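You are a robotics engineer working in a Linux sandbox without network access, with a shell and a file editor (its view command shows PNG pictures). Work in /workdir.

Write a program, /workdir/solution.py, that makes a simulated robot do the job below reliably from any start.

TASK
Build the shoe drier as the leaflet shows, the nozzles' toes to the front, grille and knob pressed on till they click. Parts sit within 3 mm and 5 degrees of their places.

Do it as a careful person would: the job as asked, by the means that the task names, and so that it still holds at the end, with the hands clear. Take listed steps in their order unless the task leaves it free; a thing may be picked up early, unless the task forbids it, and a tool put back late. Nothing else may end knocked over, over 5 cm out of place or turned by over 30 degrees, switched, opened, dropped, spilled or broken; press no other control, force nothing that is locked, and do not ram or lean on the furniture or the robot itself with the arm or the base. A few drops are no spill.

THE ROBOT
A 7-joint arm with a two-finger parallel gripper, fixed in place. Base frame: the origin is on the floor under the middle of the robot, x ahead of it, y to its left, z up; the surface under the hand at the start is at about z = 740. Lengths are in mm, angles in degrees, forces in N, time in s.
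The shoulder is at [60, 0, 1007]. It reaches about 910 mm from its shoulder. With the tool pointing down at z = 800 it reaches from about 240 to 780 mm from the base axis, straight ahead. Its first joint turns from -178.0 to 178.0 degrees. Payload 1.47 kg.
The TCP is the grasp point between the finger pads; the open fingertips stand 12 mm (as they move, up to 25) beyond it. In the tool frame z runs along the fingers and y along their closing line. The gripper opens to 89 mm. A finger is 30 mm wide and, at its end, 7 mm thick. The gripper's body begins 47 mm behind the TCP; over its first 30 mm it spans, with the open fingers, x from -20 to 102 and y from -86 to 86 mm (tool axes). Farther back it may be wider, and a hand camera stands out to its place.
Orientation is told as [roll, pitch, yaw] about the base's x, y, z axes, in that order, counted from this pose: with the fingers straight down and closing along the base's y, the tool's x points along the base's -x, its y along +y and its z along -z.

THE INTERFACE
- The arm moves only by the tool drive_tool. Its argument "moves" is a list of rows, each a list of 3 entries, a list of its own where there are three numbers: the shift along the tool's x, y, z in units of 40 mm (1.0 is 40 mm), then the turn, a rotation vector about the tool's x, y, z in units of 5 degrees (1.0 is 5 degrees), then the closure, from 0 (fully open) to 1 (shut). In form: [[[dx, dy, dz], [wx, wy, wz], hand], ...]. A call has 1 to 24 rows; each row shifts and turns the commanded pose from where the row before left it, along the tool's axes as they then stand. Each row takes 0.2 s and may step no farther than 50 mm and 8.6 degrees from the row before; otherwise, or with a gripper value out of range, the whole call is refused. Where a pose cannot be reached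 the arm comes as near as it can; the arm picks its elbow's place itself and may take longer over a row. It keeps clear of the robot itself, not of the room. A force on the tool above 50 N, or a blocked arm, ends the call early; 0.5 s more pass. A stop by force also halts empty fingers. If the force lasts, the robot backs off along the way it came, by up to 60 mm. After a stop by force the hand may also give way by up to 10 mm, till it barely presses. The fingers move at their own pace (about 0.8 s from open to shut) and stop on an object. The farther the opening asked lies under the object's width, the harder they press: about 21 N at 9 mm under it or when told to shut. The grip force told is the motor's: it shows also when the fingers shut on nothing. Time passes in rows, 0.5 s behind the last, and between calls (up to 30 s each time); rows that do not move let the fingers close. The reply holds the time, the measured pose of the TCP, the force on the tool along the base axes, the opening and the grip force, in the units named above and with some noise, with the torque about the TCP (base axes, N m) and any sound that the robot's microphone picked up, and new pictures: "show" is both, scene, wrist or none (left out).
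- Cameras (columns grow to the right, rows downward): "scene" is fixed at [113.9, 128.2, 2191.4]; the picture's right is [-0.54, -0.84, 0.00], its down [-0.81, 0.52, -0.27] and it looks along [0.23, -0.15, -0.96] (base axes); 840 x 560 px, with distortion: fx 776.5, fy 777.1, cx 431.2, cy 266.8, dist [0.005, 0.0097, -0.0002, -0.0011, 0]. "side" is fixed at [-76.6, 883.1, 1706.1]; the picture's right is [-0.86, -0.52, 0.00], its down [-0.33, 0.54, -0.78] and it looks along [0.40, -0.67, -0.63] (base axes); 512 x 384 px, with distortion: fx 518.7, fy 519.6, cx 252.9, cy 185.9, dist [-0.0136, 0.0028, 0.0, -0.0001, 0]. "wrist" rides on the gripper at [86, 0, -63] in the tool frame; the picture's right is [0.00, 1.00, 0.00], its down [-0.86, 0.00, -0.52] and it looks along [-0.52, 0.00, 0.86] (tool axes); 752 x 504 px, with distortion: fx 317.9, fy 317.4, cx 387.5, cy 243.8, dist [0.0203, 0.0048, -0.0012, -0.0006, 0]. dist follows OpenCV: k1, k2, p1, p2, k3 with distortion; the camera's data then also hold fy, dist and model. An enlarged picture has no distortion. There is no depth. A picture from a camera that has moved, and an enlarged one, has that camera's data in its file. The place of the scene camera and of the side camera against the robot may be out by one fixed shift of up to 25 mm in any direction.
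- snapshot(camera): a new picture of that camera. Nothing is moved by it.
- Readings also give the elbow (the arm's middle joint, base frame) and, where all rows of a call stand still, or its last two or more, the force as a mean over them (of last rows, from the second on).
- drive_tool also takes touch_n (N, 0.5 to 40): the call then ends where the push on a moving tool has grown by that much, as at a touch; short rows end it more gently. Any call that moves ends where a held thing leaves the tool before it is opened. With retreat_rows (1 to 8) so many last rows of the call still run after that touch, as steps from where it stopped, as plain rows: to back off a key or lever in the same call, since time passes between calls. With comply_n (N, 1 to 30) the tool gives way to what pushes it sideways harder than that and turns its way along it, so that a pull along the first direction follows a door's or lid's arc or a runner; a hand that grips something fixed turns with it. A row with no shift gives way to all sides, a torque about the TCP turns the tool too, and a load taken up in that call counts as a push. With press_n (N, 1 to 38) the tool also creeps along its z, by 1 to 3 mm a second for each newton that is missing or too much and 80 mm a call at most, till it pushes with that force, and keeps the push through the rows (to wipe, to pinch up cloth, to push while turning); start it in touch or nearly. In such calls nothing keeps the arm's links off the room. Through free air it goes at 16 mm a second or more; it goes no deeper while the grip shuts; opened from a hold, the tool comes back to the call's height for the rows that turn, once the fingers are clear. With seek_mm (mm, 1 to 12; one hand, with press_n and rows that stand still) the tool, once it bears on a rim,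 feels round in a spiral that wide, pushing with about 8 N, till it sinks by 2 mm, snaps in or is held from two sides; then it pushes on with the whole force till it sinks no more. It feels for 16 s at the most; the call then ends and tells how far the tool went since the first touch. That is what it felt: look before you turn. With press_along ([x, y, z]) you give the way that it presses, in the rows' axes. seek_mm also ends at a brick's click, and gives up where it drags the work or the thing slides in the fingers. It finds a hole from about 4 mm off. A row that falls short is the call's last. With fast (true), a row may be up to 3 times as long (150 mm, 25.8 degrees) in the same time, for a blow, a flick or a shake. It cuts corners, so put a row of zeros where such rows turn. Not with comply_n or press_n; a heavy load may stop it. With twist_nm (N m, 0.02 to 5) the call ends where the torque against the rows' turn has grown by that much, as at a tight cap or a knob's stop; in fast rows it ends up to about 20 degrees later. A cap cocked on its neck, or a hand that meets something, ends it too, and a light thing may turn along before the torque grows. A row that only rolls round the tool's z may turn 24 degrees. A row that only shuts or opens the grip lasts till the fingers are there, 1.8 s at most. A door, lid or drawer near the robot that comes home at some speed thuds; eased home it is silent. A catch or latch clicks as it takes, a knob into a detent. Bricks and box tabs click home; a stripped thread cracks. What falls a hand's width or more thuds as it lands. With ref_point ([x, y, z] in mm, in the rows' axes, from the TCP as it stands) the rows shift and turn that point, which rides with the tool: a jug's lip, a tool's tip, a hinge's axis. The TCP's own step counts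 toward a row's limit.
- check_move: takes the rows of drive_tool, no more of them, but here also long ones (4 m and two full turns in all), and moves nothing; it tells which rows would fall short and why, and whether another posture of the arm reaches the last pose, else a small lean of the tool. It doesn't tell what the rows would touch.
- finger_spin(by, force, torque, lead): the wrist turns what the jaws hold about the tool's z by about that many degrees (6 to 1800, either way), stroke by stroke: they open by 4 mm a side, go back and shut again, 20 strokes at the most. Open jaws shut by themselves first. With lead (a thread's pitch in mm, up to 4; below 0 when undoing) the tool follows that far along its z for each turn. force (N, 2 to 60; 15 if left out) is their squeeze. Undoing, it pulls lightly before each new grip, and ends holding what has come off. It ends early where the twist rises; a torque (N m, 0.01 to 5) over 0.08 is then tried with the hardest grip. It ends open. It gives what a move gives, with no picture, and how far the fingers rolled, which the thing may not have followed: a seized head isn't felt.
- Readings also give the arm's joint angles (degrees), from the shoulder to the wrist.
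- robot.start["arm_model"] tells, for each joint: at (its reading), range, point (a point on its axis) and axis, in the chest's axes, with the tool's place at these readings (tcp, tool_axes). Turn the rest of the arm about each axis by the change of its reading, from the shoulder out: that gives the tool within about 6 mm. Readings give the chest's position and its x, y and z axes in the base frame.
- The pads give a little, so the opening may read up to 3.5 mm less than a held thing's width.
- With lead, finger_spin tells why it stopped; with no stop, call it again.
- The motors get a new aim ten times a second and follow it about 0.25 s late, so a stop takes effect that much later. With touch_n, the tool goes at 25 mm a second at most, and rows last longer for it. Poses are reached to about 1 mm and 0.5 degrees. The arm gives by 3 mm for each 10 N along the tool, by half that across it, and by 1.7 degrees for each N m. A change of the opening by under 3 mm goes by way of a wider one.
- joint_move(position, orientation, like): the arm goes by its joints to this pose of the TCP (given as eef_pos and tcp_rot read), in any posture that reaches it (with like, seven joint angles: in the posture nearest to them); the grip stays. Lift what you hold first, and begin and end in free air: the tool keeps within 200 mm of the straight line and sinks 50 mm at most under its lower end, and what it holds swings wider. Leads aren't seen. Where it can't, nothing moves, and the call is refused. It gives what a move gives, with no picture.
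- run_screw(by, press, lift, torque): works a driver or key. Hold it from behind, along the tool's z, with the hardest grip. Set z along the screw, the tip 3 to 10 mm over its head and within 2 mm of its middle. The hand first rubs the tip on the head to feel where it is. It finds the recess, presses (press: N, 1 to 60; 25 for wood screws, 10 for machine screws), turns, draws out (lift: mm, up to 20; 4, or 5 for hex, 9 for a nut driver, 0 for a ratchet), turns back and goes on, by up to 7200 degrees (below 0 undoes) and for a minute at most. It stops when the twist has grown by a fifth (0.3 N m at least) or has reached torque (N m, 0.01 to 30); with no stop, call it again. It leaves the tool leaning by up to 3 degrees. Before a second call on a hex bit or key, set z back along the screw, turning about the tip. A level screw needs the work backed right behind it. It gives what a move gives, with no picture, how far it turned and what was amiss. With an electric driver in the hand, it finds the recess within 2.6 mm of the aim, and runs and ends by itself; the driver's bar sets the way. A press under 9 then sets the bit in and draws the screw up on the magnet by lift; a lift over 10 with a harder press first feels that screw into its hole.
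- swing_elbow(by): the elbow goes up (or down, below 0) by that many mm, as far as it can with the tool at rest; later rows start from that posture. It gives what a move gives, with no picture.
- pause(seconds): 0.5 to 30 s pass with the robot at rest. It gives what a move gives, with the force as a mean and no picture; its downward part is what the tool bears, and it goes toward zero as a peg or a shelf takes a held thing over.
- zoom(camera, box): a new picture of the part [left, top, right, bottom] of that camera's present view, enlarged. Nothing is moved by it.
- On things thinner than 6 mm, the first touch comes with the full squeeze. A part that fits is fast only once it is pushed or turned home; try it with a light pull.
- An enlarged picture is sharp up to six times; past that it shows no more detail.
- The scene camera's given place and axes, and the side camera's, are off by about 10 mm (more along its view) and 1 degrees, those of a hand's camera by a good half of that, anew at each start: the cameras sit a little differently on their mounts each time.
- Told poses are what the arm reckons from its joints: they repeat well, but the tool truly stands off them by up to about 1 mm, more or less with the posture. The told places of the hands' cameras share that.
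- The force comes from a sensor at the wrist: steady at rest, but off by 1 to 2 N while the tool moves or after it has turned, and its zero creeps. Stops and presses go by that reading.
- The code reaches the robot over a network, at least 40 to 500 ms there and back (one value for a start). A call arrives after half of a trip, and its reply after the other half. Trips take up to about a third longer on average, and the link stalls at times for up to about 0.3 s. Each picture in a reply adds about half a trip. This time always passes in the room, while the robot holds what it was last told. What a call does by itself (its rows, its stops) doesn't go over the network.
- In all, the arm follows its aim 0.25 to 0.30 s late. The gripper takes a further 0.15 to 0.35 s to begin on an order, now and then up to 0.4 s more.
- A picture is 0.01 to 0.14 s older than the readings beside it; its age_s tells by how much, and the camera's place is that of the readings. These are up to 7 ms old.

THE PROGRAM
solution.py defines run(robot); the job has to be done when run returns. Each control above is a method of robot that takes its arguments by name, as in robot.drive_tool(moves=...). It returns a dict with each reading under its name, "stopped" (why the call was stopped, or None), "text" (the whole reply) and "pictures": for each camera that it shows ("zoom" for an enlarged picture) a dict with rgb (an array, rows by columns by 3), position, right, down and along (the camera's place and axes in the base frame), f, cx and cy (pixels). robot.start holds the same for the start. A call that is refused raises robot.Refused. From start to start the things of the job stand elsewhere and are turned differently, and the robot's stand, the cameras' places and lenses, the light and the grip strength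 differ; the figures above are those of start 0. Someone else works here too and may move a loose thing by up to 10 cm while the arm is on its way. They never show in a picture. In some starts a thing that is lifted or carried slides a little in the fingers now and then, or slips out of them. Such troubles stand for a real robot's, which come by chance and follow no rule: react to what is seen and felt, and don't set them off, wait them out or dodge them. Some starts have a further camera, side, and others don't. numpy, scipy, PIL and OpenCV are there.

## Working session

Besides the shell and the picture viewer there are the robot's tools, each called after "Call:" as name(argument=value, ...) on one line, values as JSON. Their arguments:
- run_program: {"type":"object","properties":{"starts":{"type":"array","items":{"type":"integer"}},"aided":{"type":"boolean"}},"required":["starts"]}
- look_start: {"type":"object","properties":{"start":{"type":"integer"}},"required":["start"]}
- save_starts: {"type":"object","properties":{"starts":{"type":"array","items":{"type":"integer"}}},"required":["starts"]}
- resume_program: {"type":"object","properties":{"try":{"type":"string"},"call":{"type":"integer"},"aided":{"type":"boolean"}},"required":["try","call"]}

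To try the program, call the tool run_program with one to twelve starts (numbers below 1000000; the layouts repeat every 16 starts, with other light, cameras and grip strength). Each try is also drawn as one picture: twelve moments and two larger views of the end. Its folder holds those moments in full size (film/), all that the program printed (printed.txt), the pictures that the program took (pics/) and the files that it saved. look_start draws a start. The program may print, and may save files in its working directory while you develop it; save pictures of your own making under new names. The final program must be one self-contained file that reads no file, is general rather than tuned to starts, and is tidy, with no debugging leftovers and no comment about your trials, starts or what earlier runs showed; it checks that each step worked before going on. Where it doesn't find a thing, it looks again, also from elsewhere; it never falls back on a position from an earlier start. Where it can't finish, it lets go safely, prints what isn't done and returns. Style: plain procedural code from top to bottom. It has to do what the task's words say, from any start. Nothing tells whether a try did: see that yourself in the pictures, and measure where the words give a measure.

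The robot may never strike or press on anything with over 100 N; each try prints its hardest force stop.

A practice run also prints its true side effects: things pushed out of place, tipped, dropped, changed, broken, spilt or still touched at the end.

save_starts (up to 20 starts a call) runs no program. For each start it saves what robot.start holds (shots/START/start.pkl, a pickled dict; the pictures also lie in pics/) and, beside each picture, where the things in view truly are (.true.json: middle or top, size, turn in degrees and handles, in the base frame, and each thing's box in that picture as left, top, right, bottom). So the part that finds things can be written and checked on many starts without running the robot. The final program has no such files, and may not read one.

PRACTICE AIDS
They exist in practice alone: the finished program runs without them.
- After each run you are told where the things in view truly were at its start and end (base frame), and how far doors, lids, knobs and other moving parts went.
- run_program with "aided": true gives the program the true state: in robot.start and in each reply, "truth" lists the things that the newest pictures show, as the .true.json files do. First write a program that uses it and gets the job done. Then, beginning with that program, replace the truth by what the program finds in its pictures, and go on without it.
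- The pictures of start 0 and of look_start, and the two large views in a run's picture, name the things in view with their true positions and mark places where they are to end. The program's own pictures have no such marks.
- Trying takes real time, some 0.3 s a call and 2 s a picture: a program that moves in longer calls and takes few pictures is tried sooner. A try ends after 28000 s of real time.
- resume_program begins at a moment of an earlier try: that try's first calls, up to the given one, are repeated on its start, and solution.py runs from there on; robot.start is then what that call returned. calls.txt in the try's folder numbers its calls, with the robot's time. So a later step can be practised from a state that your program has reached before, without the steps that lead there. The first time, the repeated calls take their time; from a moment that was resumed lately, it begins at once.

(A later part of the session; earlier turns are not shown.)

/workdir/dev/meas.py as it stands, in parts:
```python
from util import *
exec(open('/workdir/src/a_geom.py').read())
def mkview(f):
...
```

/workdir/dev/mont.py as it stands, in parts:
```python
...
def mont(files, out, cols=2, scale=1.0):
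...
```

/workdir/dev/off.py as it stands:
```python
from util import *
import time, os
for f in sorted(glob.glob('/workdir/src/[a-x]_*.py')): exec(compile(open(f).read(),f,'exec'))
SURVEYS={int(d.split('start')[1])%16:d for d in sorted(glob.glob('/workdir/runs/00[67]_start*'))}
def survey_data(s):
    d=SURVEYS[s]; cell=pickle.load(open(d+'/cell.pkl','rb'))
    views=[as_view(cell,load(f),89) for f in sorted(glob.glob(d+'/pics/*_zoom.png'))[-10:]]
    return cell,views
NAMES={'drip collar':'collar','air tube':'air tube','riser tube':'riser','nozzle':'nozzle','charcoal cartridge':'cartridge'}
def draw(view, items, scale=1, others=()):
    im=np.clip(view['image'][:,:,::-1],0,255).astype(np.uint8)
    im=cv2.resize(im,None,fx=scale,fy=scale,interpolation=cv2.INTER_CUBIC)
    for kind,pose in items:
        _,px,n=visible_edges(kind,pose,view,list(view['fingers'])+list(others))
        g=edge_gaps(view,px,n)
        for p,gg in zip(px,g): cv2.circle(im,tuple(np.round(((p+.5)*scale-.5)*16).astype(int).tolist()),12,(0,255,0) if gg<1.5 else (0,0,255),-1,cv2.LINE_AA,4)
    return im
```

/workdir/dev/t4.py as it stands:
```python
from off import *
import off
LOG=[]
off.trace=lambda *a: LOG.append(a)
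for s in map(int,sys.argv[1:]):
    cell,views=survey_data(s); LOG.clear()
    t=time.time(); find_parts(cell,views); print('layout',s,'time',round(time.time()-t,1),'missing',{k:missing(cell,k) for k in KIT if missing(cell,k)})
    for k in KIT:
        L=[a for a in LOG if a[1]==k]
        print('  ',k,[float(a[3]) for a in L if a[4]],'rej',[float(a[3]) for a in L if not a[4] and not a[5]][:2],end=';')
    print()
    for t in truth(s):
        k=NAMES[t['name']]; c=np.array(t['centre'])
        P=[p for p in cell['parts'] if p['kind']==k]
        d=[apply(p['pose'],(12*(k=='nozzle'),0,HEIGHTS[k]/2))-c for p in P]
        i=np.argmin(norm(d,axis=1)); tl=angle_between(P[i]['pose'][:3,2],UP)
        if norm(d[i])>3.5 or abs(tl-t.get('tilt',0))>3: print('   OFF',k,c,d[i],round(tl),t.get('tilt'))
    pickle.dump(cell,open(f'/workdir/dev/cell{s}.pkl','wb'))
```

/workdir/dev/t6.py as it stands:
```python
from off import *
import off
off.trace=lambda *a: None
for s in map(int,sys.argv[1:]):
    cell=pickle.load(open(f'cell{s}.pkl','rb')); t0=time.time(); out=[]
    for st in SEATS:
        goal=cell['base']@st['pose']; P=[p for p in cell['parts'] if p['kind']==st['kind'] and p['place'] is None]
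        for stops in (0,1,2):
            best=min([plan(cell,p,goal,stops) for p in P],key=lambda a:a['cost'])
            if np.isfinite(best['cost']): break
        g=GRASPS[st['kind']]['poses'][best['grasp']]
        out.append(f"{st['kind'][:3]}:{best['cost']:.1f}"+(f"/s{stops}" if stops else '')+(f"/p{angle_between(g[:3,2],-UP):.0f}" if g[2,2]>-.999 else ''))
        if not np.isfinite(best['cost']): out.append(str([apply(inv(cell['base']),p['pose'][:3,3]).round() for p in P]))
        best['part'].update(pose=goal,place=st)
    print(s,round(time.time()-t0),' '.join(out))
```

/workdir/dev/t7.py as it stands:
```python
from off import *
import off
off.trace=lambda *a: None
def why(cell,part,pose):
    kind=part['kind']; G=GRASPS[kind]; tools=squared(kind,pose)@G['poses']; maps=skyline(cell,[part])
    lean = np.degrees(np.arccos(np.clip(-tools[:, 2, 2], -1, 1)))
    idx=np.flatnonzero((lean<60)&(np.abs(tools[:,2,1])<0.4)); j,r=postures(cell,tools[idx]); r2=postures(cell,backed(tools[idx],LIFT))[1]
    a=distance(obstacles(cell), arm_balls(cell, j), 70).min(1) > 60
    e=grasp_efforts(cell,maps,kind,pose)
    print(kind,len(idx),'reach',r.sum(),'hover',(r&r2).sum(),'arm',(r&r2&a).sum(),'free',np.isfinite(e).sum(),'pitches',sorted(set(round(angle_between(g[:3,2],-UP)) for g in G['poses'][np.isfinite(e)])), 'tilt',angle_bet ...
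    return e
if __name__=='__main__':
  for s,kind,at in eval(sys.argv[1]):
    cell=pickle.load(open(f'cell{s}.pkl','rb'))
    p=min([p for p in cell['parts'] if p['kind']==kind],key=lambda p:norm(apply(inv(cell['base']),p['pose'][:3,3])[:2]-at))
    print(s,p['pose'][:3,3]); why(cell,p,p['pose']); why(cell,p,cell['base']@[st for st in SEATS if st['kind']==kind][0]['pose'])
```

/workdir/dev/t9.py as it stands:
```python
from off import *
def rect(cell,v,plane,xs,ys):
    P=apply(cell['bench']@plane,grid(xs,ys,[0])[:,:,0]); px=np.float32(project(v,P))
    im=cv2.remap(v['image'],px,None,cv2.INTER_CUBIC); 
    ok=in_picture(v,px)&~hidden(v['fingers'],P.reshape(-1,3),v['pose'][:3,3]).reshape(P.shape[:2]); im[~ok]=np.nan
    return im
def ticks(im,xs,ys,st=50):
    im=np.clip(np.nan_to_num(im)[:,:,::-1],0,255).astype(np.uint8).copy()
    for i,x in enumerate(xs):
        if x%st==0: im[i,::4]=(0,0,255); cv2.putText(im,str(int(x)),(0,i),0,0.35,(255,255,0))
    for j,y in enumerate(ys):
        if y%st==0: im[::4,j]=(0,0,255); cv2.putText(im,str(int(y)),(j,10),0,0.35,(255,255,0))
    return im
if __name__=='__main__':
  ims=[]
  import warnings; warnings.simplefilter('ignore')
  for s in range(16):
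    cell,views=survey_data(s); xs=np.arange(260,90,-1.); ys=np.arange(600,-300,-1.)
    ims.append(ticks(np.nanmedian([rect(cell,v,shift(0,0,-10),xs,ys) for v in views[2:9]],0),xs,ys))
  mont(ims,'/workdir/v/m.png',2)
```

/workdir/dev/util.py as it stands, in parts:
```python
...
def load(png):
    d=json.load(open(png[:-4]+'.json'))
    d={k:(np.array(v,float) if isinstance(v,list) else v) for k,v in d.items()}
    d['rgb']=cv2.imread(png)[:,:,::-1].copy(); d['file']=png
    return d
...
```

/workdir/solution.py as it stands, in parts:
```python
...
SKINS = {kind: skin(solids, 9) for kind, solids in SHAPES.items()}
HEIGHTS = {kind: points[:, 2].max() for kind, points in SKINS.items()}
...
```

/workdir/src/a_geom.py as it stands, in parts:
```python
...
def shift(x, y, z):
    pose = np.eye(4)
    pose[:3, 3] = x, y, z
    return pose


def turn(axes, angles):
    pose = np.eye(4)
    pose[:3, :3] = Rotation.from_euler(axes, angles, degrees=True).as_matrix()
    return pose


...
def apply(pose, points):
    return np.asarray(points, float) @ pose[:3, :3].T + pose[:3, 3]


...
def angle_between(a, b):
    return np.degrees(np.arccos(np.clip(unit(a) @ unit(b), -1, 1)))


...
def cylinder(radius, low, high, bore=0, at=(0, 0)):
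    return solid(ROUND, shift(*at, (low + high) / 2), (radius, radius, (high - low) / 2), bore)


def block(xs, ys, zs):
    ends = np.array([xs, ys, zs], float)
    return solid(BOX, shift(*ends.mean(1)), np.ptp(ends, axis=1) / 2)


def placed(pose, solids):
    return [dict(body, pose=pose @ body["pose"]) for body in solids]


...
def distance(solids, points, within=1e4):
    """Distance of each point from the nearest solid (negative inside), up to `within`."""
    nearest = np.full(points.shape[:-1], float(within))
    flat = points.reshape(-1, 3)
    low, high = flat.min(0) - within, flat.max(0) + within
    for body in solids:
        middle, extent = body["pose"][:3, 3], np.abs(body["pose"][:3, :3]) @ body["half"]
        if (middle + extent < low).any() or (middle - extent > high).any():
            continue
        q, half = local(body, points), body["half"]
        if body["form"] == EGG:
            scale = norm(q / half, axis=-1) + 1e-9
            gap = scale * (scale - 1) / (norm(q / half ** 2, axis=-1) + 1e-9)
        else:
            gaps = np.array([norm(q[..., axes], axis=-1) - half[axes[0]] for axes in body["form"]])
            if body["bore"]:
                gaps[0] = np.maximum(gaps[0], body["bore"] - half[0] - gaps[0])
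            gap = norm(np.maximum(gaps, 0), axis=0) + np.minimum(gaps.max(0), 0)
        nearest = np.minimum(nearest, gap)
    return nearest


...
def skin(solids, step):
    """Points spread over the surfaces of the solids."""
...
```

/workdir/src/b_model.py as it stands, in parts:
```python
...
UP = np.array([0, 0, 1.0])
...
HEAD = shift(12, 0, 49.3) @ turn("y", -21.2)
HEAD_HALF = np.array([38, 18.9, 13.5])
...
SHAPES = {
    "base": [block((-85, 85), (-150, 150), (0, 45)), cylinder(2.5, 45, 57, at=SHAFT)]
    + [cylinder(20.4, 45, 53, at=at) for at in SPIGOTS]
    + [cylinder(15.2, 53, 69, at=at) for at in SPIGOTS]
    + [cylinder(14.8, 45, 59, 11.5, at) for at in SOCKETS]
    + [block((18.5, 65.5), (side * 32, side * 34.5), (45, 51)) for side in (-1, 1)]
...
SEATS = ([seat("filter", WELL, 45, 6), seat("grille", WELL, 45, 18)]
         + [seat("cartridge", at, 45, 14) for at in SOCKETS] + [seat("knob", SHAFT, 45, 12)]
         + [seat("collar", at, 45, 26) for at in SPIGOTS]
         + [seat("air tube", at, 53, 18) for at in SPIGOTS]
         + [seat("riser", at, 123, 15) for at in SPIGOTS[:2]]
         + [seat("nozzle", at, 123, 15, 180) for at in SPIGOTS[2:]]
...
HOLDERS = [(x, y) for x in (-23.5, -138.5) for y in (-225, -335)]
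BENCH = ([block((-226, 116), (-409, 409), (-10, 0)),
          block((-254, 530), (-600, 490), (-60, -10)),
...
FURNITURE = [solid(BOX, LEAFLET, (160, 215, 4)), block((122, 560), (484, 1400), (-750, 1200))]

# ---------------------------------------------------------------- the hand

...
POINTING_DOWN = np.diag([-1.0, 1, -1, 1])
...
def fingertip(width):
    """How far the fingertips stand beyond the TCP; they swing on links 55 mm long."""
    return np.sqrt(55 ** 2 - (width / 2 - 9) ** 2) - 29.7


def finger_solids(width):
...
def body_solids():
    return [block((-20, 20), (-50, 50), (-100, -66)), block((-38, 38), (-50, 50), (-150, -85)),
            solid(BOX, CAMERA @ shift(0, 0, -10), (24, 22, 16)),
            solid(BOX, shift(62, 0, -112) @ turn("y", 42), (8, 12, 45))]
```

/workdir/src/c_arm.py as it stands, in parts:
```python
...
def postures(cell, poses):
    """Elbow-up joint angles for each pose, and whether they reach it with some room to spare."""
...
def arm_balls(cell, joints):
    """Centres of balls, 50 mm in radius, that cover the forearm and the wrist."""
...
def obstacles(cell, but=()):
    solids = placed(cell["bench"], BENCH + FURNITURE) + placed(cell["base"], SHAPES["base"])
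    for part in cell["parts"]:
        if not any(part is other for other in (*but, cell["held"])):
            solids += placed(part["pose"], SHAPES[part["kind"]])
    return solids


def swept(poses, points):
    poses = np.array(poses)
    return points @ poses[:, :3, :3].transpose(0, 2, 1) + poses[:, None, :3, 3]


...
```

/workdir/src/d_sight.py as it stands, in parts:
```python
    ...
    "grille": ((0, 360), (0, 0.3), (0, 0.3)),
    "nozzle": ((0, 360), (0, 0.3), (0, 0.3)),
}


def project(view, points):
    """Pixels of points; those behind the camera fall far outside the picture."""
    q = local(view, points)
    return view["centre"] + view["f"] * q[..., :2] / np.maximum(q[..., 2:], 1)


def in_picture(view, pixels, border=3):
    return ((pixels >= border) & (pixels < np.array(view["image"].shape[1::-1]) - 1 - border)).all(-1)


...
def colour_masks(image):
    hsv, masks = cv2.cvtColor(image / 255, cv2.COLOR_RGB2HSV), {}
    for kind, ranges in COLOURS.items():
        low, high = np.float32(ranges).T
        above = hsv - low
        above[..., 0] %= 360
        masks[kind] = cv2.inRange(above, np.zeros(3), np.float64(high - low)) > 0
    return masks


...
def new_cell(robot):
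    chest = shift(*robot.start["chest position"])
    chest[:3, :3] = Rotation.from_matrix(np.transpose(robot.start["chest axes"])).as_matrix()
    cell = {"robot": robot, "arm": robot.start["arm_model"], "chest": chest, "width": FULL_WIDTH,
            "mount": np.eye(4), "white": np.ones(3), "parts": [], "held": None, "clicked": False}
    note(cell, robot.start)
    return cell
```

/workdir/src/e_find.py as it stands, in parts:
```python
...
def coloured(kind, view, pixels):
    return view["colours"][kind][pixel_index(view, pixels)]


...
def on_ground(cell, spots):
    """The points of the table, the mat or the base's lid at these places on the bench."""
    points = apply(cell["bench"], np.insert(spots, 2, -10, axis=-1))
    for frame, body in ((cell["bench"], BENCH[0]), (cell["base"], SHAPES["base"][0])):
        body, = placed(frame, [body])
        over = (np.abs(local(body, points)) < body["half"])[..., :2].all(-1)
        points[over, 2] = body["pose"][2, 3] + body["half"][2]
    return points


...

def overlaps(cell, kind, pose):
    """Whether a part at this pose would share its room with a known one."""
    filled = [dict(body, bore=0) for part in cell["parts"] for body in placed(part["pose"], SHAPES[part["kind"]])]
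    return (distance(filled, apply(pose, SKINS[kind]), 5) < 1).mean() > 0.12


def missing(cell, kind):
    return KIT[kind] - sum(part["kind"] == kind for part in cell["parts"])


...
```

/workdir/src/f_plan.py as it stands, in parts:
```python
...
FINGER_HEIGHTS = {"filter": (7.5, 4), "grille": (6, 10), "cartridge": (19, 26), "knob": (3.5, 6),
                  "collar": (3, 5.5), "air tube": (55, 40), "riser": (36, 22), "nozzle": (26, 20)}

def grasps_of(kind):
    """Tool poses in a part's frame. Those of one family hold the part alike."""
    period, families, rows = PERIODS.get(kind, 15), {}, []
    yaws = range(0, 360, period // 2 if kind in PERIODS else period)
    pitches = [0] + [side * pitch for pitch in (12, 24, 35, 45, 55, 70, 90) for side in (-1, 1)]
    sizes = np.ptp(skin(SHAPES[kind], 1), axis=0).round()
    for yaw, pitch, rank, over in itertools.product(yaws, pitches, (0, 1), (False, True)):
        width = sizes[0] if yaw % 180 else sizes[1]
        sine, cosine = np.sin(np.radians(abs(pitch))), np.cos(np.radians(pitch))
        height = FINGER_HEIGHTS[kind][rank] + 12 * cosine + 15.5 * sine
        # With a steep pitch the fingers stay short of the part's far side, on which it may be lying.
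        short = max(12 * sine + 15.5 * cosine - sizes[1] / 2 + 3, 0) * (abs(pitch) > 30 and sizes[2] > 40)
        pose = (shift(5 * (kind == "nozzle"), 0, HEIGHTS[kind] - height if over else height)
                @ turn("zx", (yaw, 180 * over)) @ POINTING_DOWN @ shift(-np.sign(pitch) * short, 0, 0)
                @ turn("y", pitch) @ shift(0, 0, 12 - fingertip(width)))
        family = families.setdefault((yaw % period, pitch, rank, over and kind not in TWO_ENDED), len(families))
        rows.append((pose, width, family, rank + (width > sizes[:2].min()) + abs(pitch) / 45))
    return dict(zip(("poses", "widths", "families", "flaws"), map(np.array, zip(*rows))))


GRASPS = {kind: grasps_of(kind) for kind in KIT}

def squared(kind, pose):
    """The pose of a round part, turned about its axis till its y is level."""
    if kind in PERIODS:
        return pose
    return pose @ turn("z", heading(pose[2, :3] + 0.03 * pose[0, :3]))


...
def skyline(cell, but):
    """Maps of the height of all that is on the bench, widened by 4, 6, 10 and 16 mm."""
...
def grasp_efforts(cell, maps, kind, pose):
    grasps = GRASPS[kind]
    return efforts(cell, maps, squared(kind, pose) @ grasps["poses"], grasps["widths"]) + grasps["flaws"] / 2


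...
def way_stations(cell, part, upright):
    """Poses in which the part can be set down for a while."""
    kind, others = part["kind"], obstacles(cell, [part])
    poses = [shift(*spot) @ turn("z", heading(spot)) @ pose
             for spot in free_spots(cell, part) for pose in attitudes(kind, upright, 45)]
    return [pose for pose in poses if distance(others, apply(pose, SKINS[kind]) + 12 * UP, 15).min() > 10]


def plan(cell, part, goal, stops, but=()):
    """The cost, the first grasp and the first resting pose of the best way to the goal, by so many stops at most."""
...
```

View /workdir/v/m.png

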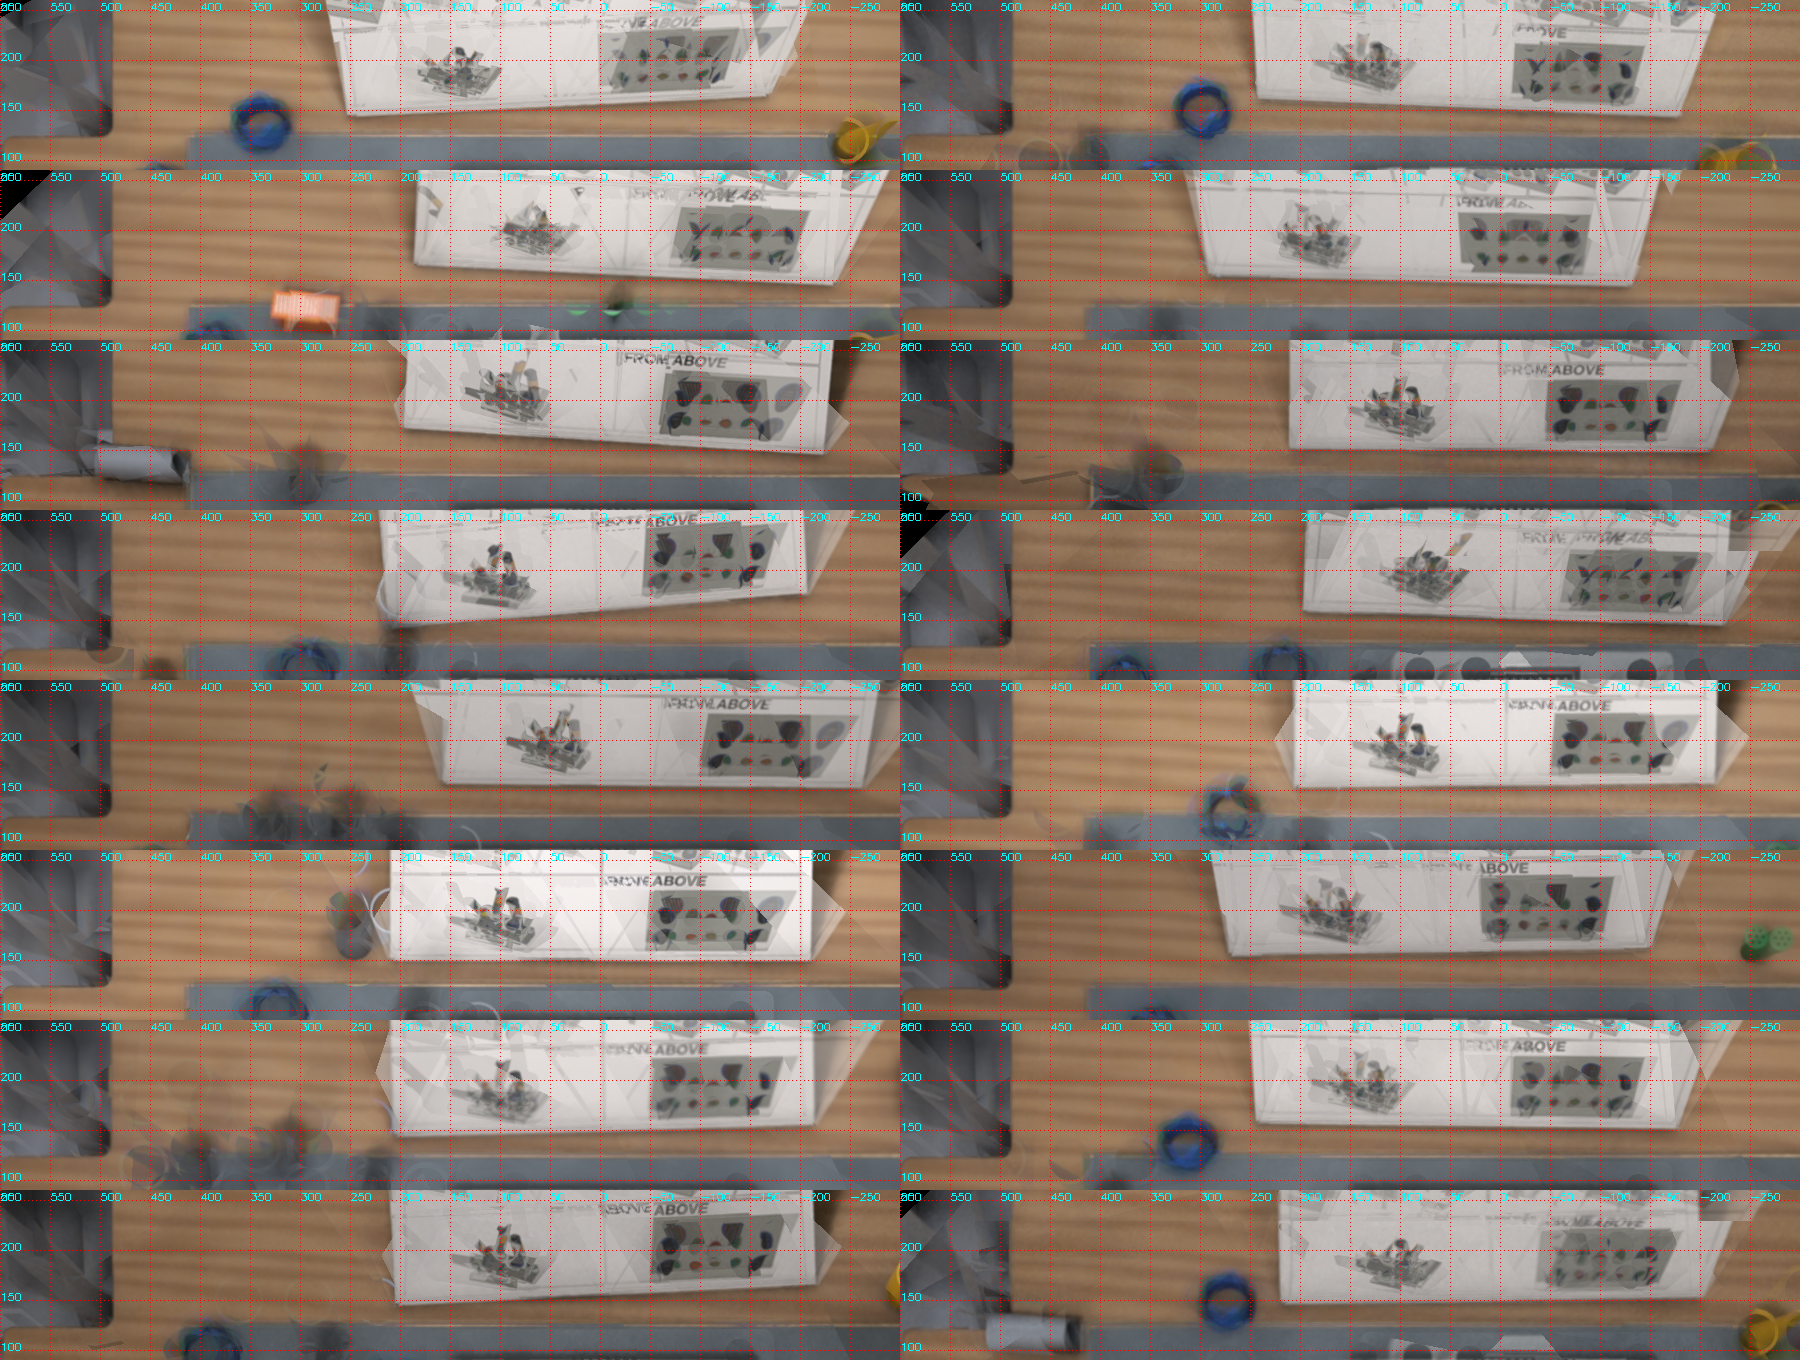

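```bash
cd /workdir/dev && cat > t10.py <<'EOF'
from t9 import *
ims=[]
for s,i in [(4,5),(4,4),(4,6),(5,5),(5,4),(1,6),(15,5),(15,4)]:
    cell,views=survey_data(s); xs=np.arange(260,60,-.5); ys=np.arange(620,400,-.5)
    ims.append(ticks(rect(cell,views[i],shift(0,0,20),xs,ys)*1.6,xs,ys,20)); print(apply(inv(cell['bench']),views[i]['pose'][:3,3]))
mont(ims,'/workdir/v/m.png',4)
EOF
python3 t10.py
```

```text
[ 46.78 384.59 372.49]
[-151.14  424.05  371.4 ]
[ 47.04 213.85 370.42]
[ 47.41 378.33 380.97]
[-154.02  419.19  379.76]
[ 46.28 212.92 395.17]
[ 52.02 384.18 389.24]
[-148.95  423.44  389.86]
```

View /workdir/v/m.png

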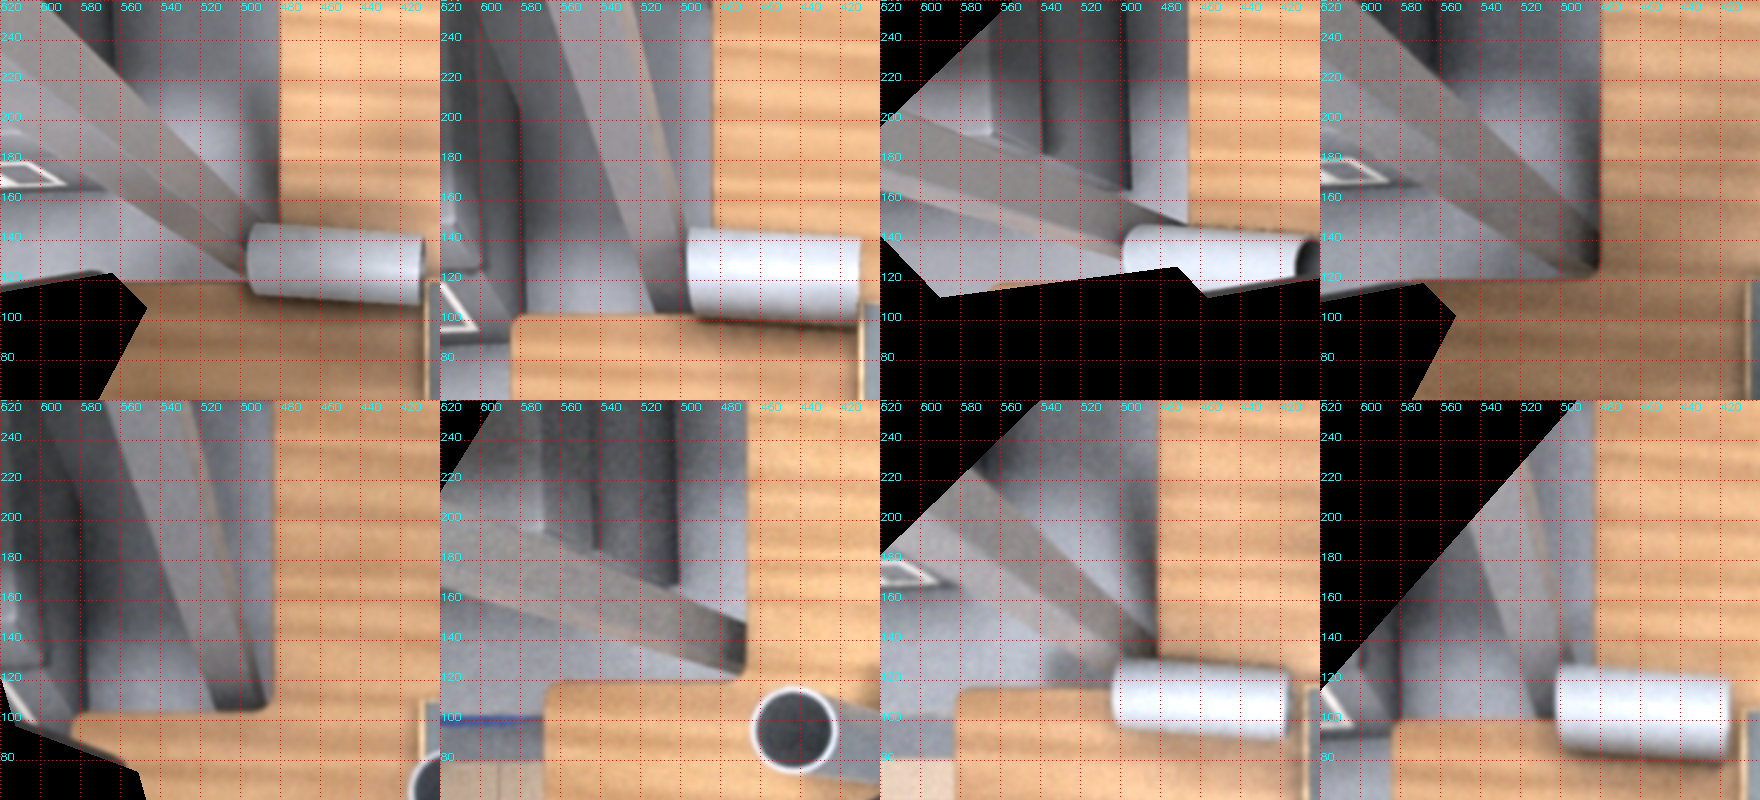

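```bash
cd /workdir && python3 - <<'EOF'
s=open('src/b_model.py').read()
a=s.index('BENCH = (['); b=s.index('# ---------------------------------------------------------------- the hand')
s=s[:a]+'''MAT = block((-226, 116), (-409, 409), (-10, 0))
TABLE = [block((-254, 530), (-600, 488), (-60, -10)), block((-254, 124), (-600, 600), (-60, -10))]
SHELF = block((133, 560), (496, 1400), (-750, 1200))
BENCH = [MAT, *TABLE, SHELF] + [cylinder(21, 0, 16, 16.3, at) for at in HOLDERS]

# The leaflet's frame lies in the middle of its lower edge, with x up the page.
LEAFLET = [block((0, 305), (-212, 212), (-6, 2))]


'''+s[b:]
open('src/b_model.py','w').write(s)
s=open('src/c_arm.py').read()
s=s.replace('''placed(cell["bench"], BENCH + FURNITURE) + placed(cell["base"], SHAPES["base"])''','''(placed(cell["bench"], BENCH + placed(cell["leaflet"], LEAFLET))
              + placed(cell["base"], SHAPES["base"]))''')
open('src/c_arm.py','w').write(s)
s=open('src/d_sight.py').read()
s=s.replace('''    "nozzle": ((0, 360), (0, 0.3), (0, 0.3)),
''','''    "nozzle": ((0, 360), (0, 0.3), (0, 0.3)),
    "leaflet": ((0, 360), (0, 0.18), (0.4, 2)),
''')
s=s.replace('''"parts": [], "held": None,''','''"leaflet": shift(150, 0, -10) @ turn("y", -58),
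            "parts": [], "held": None,''')
open('src/d_sight.py','w').write(s)
s=open('src/a_geom.py').read()
s=s.replace('flat.min(0) - within, flat.max(0) + within','flat.min(0, initial=1e6) - within, flat.max(0, initial=-1e6) + within')
open('src/a_geom.py','w').write(s)
s=open('src/e_find.py').read()
s=s.replace('(cell["bench"], BENCH[0])','(cell["bench"], MAT)')
s+='''

def find_leaflet(cell, views):
    """Fit the leaflet behind the mat: pale just inside its outline and not just outside."""
    inside = [(8, y, 0) for y in range(-200, 201, 40)] + [(x, y, 0) for x in range(10, 100, 20) for y in (-205, 205)]
    outside = np.array(inside) + [(-12, 0, 0) if x == 8 else (0, 10 * np.sign(y), 0) for x, y, _ in inside]
    poses = np.array([shift(x, y, -10) @ lean for lean in [turn("yz", (-58, yaw)) for yaw in range(-8, 9)]
                      for x in range(135, 190, 4) for y in range(-160, 161, 4)])
    points, scores = swept(cell["bench"] @ poses, np.vstack([inside, outside])), 0
    for view in views:
        pixels = project(view, points)
        scores += (coloured("leaflet", view, pixels) & in_picture(view, pixels)) @ np.repeat([1, -1], len(inside))
    cell["leaflet"] = poses[scores.argmax()]
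'''
open('src/e_find.py','w').write(s)
EOF
cd dev; sed -i "s/t=time.time(); find_parts/t=time.time(); find_leaflet(cell,views); print('leaflet',cell['leaflet'][:2,3],heading(cell['leaflet'][:3,0]).round(),round(time.time()-t,1),end=' '); find_parts/" t4.py
export OMP_NUM_THREADS=1 OPENBLAS_NUM_THREADS=1; (python3 t4.py 0 1 2 3 4 5 6 7 > /tmp/a.txt 2>&1 & python3 t4.py 8 9 10 11 12 13 14 15 > /tmp/b.txt 2>&1; wait; cat /tmp/a.txt /tmp/b.txt | grep -v knob);  (python3 t6.py 0 1 2 3 4 5 6 7 > /tmp/a.txt 2>&1 & python3 t6.py 8 9 10 11 12 13 14 15 > /tmp/b.txt 2>&1; wait; cat /tmp/a.txt /tmp/b.txt | sed -E 's/ [a-z]{3}:[0-3]\.[0-9](\/p12)?//g')
```

```text
leaflet [151.  44.] 2.0 0.6 layout 0 time 22.4 missing {}
leaflet [151.  36.] -3.0 0.5 layout 1 time 26.5 missing {}
   OFF nozzle [ 350. -125.  784.] [-1.34 -1.23  1.06] 4 0
   OFF air tube [345. 531. 782.] [ 60.24 -97.92  10.69] 0 0
leaflet [151. -20.] -3.0 0.5 layout 2 time 19.3 missing {}
leaflet [147.  84.] -2.0 0.5 layout 3 time 16.2 missing {}
leaflet [155. -12.] -3.0 0.5 layout 4 time 28.6 missing {}
leaflet [147.   0.] 0.0 0.5 layout 5 time 37.4 missing {}
leaflet [159.   0.] 5.0 0.9 layout 6 time 24.3 missing {}
leaflet [147. -12.] -2.0 0.5 layout 7 time 18.0 missing {}
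leaflet [151. -52.] 0.0 0.5 layout 8 time 19.9 missing {}
leaflet [151.  -4.] 1.0 0.5 layout 9 time 13.3 missing {}
leaflet [147.   0.] 0.0 0.5 layout 10 time 14.9 missing {}
leaflet [155.  60.] 1.0 0.5 layout 11 time 27.9 missing {}
leaflet [147.  -4.] 2.0 0.5 layout 12 time 17.5 missing {}
leaflet [151.  36.] -1.0 0.5 layout 13 time 17.1 missing {}
leaflet [151.  -4.] 3.0 0.5 layout 14 time 31.9 missing {}
leaflet [147.   8.] 1.0 0.6 layout 15 time 35.1 missing {}
   OFF cartridge [ 383. -291.  772.] [ 1.43  2.79 -2.46] 2 0
0 14/p24 air:7.8/p45
1 15/p24 air:inf/s2 [array([174., -10.,   8.])]
2 14 fil:inf/s2 [array([112., 289.,  -0.])]/p24 col:5.8/p35 noz:inf/s2 [array([ -59., -215.,   17.])]
3 13 gri:4.2/p12 ris:6.4/p55
4 12 air:6.9/p45
5 16
6 21 ris:11.0/s2/p90
7 21 col:4.0/p24/p24 ris:11.2/s2/p125
8 15
9 15
10 17 ris:10.0/s2/p90
11 13 air:6.0/p55 air:6.9/p55
12 18 ris:11.5/s2/p110
13 17/p24
14 16 air:8.2/p45
15 16 fil:5.4/p24 col:6.6/p24 air:inf/s2 [array([116., 501.,   8.])]
```

```bash
cd /workdir && python3 - <<'EOF'
s=open('src/e_find.py').read()
a=s.index('def overlaps'); b=s.index('def missing')
s=s[:a]+'''def overlaps(cell, kind, pose):
    """Whether a part at this pose would share its room with something known."""
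    filled = [dict(body, bore=0) for part in cell["parts"] for body in placed(part["pose"], SHAPES[part["kind"]])]
    points = apply(pose, SKINS[kind])
    behind = placed(cell["bench"] @ cell["leaflet"], [block((0, 305), (-205, 205), (-200, 0))])
    return ((distance(filled, points, 5) < 1) | (distance(obstacles(cell) + behind, points, 5) < -4)).mean() > 0.12


'''+s[b:]
open('src/e_find.py','w').write(s)
EOF
cd dev; cat > t11.py <<'EOF'
from t7 import *
def get(s,kind,at):
    cell=pickle.load(open(f'cell{s}.pkl','rb'))
    return cell,min([p for p in cell['parts'] if p['kind']==kind],key=lambda p:norm(apply(inv(cell['base']),p['pose'][:3,3])[:2]-at))
for a in [(2,'filter',(112,289)),(2,'nozzle',(-59,-215)),(15,'air tube',(116,501))]:
    cell,p=get(*a); print(a); print(p['pose']); kind=p['kind']
    G=GRASPS[kind]; tools=squared(kind,p['pose'])@G['poses']
    lean = np.degrees(np.arccos(np.clip(-tools[:, 2, 2], -1, 1)))
    idx=np.flatnonzero((lean<60)&(np.abs(tools[:,2,1])<0.4))
    if not len(idx): print('none'); continue
    j,r=postures(cell,tools[idx]); obs=obstacles(cell,[p])
    e=grasp_efforts(cell,skyline(cell,[p]),kind,p['pose'])
    for i,jj in list(zip(idx[r],j[r]))[:16]:
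        w=G['widths'][i]; P=apply(tools[i],skin(finger_solids(w)+finger_solids(w+12)+body_solids(),5))
        d=[distance([b],P).min() for b in obs]; k=np.argsort(d)[:2]
        print(i,w,round(angle_between(G['poses'][i][:3,2],-UP)),round(lean[i]),jj.round(),[(round(d[q],1),apply(inv(cell['bench']),obs[q]['pose'][:3,3]).round()) for q in k],round(distance(obs,arm_balls(cell,jj)).min()),e[i])
EOF
python3 t11.py | sed 's/np.float64//g; s/array//g'
```

```text
(2, 'filter', (112, 289))
[[  0.99   0.12  -0.   763.93]
 [ -0.12   0.99  -0.   389.25]
 [ -0.     0.     1.   750.57]
 [  0.     0.     0.     1.  ]]
20 62.0 35 35 [  39.   68.  -12.   54.  -22.   35. -121.] [((-1.1), ([ 83., 215.,  43.])), ((7.5), ([-55.,   0.,  -5.]))] 121 inf
22 62.0 35 35 [  39.   68.  -13.   54.  -22.   35. -120.] [((-1.1), ([ 83., 215.,  43.])), ((4.0), ([-55.,   0.,  -5.]))] 118 inf
28 62.0 45 45 [  45.   66.  -21.   63.  -33.   24. -105.] [((-4.9), ([-55.,   0.,  -5.])), ((-1.0), ([ 83., 215.,  43.]))] 90 inf
30 62.0 45 45 [  45.   66.  -22.   63.  -33.   24. -104.] [((-4.9), ([-55.,   0.,  -5.])), ((-1.0), ([ 83., 215.,  43.]))] 87 inf
36 62.0 55 55 [ 52.  68. -33.  67. -45.  18. -84.] [((-14.6), ([138., -56., -35.])), ((-14.6), ([-65.,   0., -35.]))] 66 inf
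38 62.0 55 55 [ 52.  69. -33.  67. -45.  18. -84.] [((-18.1), ([138., -56., -35.])), ((-18.1), ([-65.,   0., -35.]))] 63 inf
96 40.0 55 55 [10. 76. 21. 44. 43. 48. 83.] [((-12.6), ([138., -56., -35.])), ((-12.6), ([-65.,   0., -35.]))] 78 inf
98 40.0 55 55 [10. 77. 21. 43. 43. 48. 83.] [((-16.1), ([138., -56., -35.])), ((-16.1), ([-65.,   0., -35.]))] 75 inf
144 62.0 35 35 [ 39.  68. -12.  54. -22.  35.  59.] [((-1.1), ([ 83., 215.,  43.])), ((7.5), ([-55.,   0.,  -5.]))] 121 inf
146 62.0 35 35 [ 39.  68. -13.  54. -22.  35.  60.] [((-1.1), ([ 83., 215.,  43.])), ((4.0), ([-55.,   0.,  -5.]))] 118 inf
152 62.0 45 45 [ 45.  66. -21.  63. -33.  24.  76.] [((-1.0), ([ 83., 215.,  43.])), ((7.5), ([-55.,   0.,  -5.]))] 90 inf
154 62.0 45 45 [ 45.  66. -22.  63. -33.  24.  76.] [((-1.0), ([ 83., 215.,  43.])), ((4.0), ([-55.,   0.,  -5.]))] 87 inf
160 62.0 55 55 [ 52.  68. -33.  67. -45.  18.  96.] [((-1.1), ([ 83., 215.,  43.])), ((7.5), ([-55.,   0.,  -5.]))] 66 inf
162 62.0 55 55 [ 52.  69. -33.  67. -45.  18.  96.] [((-1.1), ([ 83., 215.,  43.])), ((4.0), ([-55.,   0.,  -5.]))] 63 inf
220 40.0 55 55 [ 10.  76.  21.  44.  43.  48. -97.] [((-1.0), ([ 83., 215.,  43.])), ((7.5), ([-55.,   0.,  -5.]))] 78 inf
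222 40.0 55 55 [ 10.  77.  21.  43.  43.  48. -97.] [((-1.0), ([ 83., 215.,  43.])), ((4.0), ([-55.,   0.,  -5.]))] 75 inf
(2, 'nozzle', (-59, -215))
[[  -0.94   -0.19   -0.27  593.39]
 [   0.26    0.07   -0.96 -114.27]
 [   0.2    -0.98   -0.02  767.11]
 [   0.      0.      0.      1.  ]]
none
(15, 'air tube', (116, 501))
[[  1.     0.    -0.08 721.  ]
 [ -0.08   0.    -1.   551.58]
 [  0.     1.     0.   757.47]
 [  0.     0.     0.     1.  ]]
24 36.0 35 55 [18. 78. 23. 45. 43. 43. 85.] [((-25.0), ([138., -56., -35.])), ((-25.0), ([-65.,   0., -35.]))] 62 inf
84 36.0 35 56 [14. 72. 30. 61. 46. 25. 65.] [((-25.0), ([138., -56., -35.])), ((-24.9), ([-65.,   0., -35.]))] 44 inf
86 36.0 35 56 [16. 74. 30. 57. 44. 25. 68.] [((-25.0), ([138., -56., -35.])), ((-24.9), ([-65.,   0., -35.]))] 45 inf
92 36.0 45 47 [19. 69. 23. 61. 34. 24. 83.] [((-12.6), ([138., -56., -35.])), ((-12.6), ([-65.,   0., -35.]))] 66 inf
94 36.0 45 47 [21. 71. 22. 57. 32. 25. 86.] [((-12.6), ([138., -56., -35.])), ((-12.6), ([-65.,   0., -35.]))] 63 inf
100 36.0 55 37 [ 25.  68.  14.  58.  21.  27. 101.] [((-3.6), ([-55.,   0.,  -5.])), ((-2.7), ([138., -56., -35.]))] 89 inf
102 36.0 55 37 [ 27.  71.  14.  52.  20.  29. 103.] [((-3.6), ([-55.,   0.,  -5.])), ((-2.7), ([138., -56., -35.]))] 87 inf
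740 36.0 35 55 [ 18.  78.  23.  45.  43.  43. -95.] [((2.3), ([138., -56., -35.])), ((3.5), ([-65.,   0., -35.]))] 62 6.208511637502939
800 36.0 35 56 [  14.   72.   30.   61.   46.   25. -115.] [((-3.0), ([138., -56., -35.])), ((-3.0), ([-65.,   0., -35.]))] 44 inf
802 36.0 35 56 [  16.   74.   30.   57.   44.   25. -112.] [((-3.0), ([138., -56., -35.])), ((-3.0), ([-65.,   0., -35.]))] 45 inf
808 36.0 45 47 [ 19.  69.  23.  61.  34.  24. -97.] [((-2.8), ([138., -56., -35.])), ((-2.8), ([-65.,   0., -35.]))] 66 inf
810 36.0 45 47 [ 21.  71.  22.  57.  32.  25. -94.] [((-2.8), ([138., -56., -35.])), ((-2.8), ([-65.,   0., -35.]))] 63 inf
816 36.0 55 37 [ 25.  68.  14.  58.  21.  27. -79.] [((-2.7), ([138., -56., -35.])), ((-2.7), ([-65.,   0., -35.]))] 89 inf
818 36.0 55 37 [ 27.  71.  14.  52.  20.  29. -77.] [((-2.7), ([138., -56., -35.])), ((-2.7), ([-65.,   0., -35.]))] 87 inf
```

```bash
cd /workdir && python3 - <<'EOF'
s=open('src/f_plan.py').read()
a=s.index('def grasps_of'); b=s.index('GRASPS = ')
s=s[:a]+'''def pinch(width, pitch, beyond):
    """A tool pose with the origin between the pads, whose corners go no more than `beyond` past it along x."""
    short = max(12 * np.sin(np.radians(abs(pitch))) + 15.5 * np.cos(np.radians(pitch)) - beyond, 0)
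    return (POINTING_DOWN @ shift(-np.sign(pitch) * short, 0, 0) @ turn("y", pitch)
            @ shift(0, 0, 12 - fingertip(width)))


def grasps_of(kind):
    """Tool poses in a part's frame. Those of one family hold the part alike."""
    period, sizes, rows = PERIODS.get(kind, 15), np.ptp(skin(SHAPES[kind], 1), axis=0).round(), []
    yaws = range(0, 360, 90 if kind in PERIODS else period)
    pitches = [0] + [side * pitch for pitch in (12, 24, 35, 45, 55, 70, 90) for side in (-1, 1)]
    for yaw, pitch, rank, over in itertools.product(yaws, pitches, (0, 1), (False, True)):
        width = sizes[0] if yaw % 180 else sizes[1]
        height = (FINGER_HEIGHTS[kind][rank] + 12 * np.cos(np.radians(pitch))
                  + 15.5 * np.sin(np.radians(abs(pitch))))
        frame = shift(0, 0, HEIGHTS[kind] - height if over else height)
        # With a steep pitch the fingers stay short of a long part's far side, on which it may be lying.
        beyond = min(10, width / 2 - 3) if abs(pitch) > 30 and sizes[2] > 40 else 30
        if kind == "nozzle":
            # It is held across its head or, when it lies on its side, from heel to toe.
            frame, width, beyond = (HEAD, 2 * HEAD_HALF[0], 15) if yaw % 180 else (shift(5, 0, 0) @ frame, width, 30)
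        rows.append((frame @ turn("zx", (yaw, 180 * over)) @ pinch(width, pitch, beyond), width,
                     (yaw % period, pitch, rank, over and kind not in TWO_ENDED),
                     rank + (width > sizes[:2].min()) + abs(pitch) / 45))
    poses, widths, families, flaws = map(np.array, zip(*rows))
    return {"poses": poses, "widths": widths, "flaws": flaws,
            "families": np.unique(families, axis=0, return_inverse=True)[1].ravel()}


'''+s[b:]
s+='''

def best_plan(cell, parts, goal):
    """The best way to bring one of the parts to the goal; if none is free, a way to clear a neighbour off it."""
    for stops in (0, 1, 2):
        plans = [way for way in (plan(cell, part, goal, stops) for part in parts) if np.isfinite(way["cost"])]
        if plans:
            # A tube that lies needs the arm low, so it goes before the drier has grown.
            return min(plans, key=lambda way: (way["part"]["kind"] != "air tube" or way["part"]["pose"][2, 2] > 0.5,
                                               way["cost"]))
    for count, part in itertools.product((1, 2, 3, 5), parts):
        neighbours = sorted((other for other in cell["parts"] if other is not part and other["place"] is None),
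                            key=lambda other: norm(other["pose"][:3, 3] - part["pose"][:3, 3]))[:count]
        if neighbours and np.isfinite(plan(cell, part, goal, 2, neighbours)["cost"]):
            for upright in (True, False):
                for pose in way_stations(cell, neighbours[-1], upright):
                    if norm(pose[:3, 3] - part["pose"][:3, 3]) > 200:
                        way = plan(cell, neighbours[-1], pose, 0)
                        if np.isfinite(way["cost"]):
                            return dict(way, station=pose)
    return None
'''
open('src/f_plan.py','w').write(s)
EOF
cd dev; cat > t6.py <<'EOF'
from off import *
import off
off.trace=lambda *a: None
for s in map(int,sys.argv[1:]):
    cell=pickle.load(open(f'cell{s}.pkl','rb')); t0=time.time(); out=[]
    for st in SEATS:
      for it in range(6):
        goal=cell['base']@st['pose']; P=[p for p in cell['parts'] if p['kind']==st['kind'] and p['place'] is None]
        best=best_plan(cell,P,goal)
        if best is None: out.append('FAIL'+st['kind']); P[0].update(pose=goal,place=st); break
        k=best['part']['kind']; g=GRASPS[k]['poses'][best['grasp']]
        out.append(f"{k[:3]}:{best['cost']:.1f}"+(f"/p{angle_between(g[:3,2],-UP):.0f}" if g[2,2]>-.999 else ''))
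        if best['station'] is None: best['part'].update(pose=goal,place=st); break
        best['part'].update(pose=best['station']); out[-1]='>'+out[-1]+str(apply(inv(cell['base']),best['station'][:3,3]).round())
    print(s,round(time.time()-t0),' '.join(out))
EOF
export OMP_NUM_THREADS=1 OPENBLAS_NUM_THREADS=1; python3 t4.py 1;  (python3 t6.py 0 1 2 3 4 5 6 7 > /tmp/a.txt 2>&1 & python3 t6.py 8 9 10 11 12 13 14 15 > /tmp/b.txt 2>&1; wait; cat /tmp/a.txt /tmp/b.txt | sed -E 's/ [a-z]{3}:[0-3]\.[0-9](\/p[12][24])?//g')
```

```text
leaflet [151.  36.] -3.0 0.5 layout 1 time 25.8 missing {}
   knob [0.85] rej [];   cartridge [0.75, 0.61] rej [0.61];   riser [0.88, 0.85] rej [];   collar [0.95, 0.9, 0.83, 0.74] rej [];   filter [0.77] rej [];   air tube [0.86, 0.68, 0.68, 0.65] rej [0.68, 0.68];   grille [0.75] rej [];   nozzle [0.88, 0.83, 0.74, 0.72] rej [];
   OFF nozzle [ 350. -125.  784.] [-1.34 -1.23  1.06] 4 0
0 14 air:7.5/p45
1 14 col:5.2/p12
2 18 >air:0.5/p12[-180.  190.    0.] fil:4.3/p35 gri:4.0 col:5.8/p35 FAILnozzle
3 14 gri:4.2/p12 ris:6.3/p55
4 14 air:7.6/p55
5 15
6 15 ris:6.8/p55
7 22 col:4.0/p24 >ris:11.2/p125[-207.  233.   18.] ris:4.9/p55
8 14
9 14
10 14 ris:6.1/p55
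11 14 air:5.5/p45 air:6.1/p55
12 18 >ris:11.4/p90[-107.  242.   18.] ris:6.2/p55
13 15
14 15 air:7.9/p125
15 16 fil:5.4/p24 col:6.6/p24 air:6.7/p35
```

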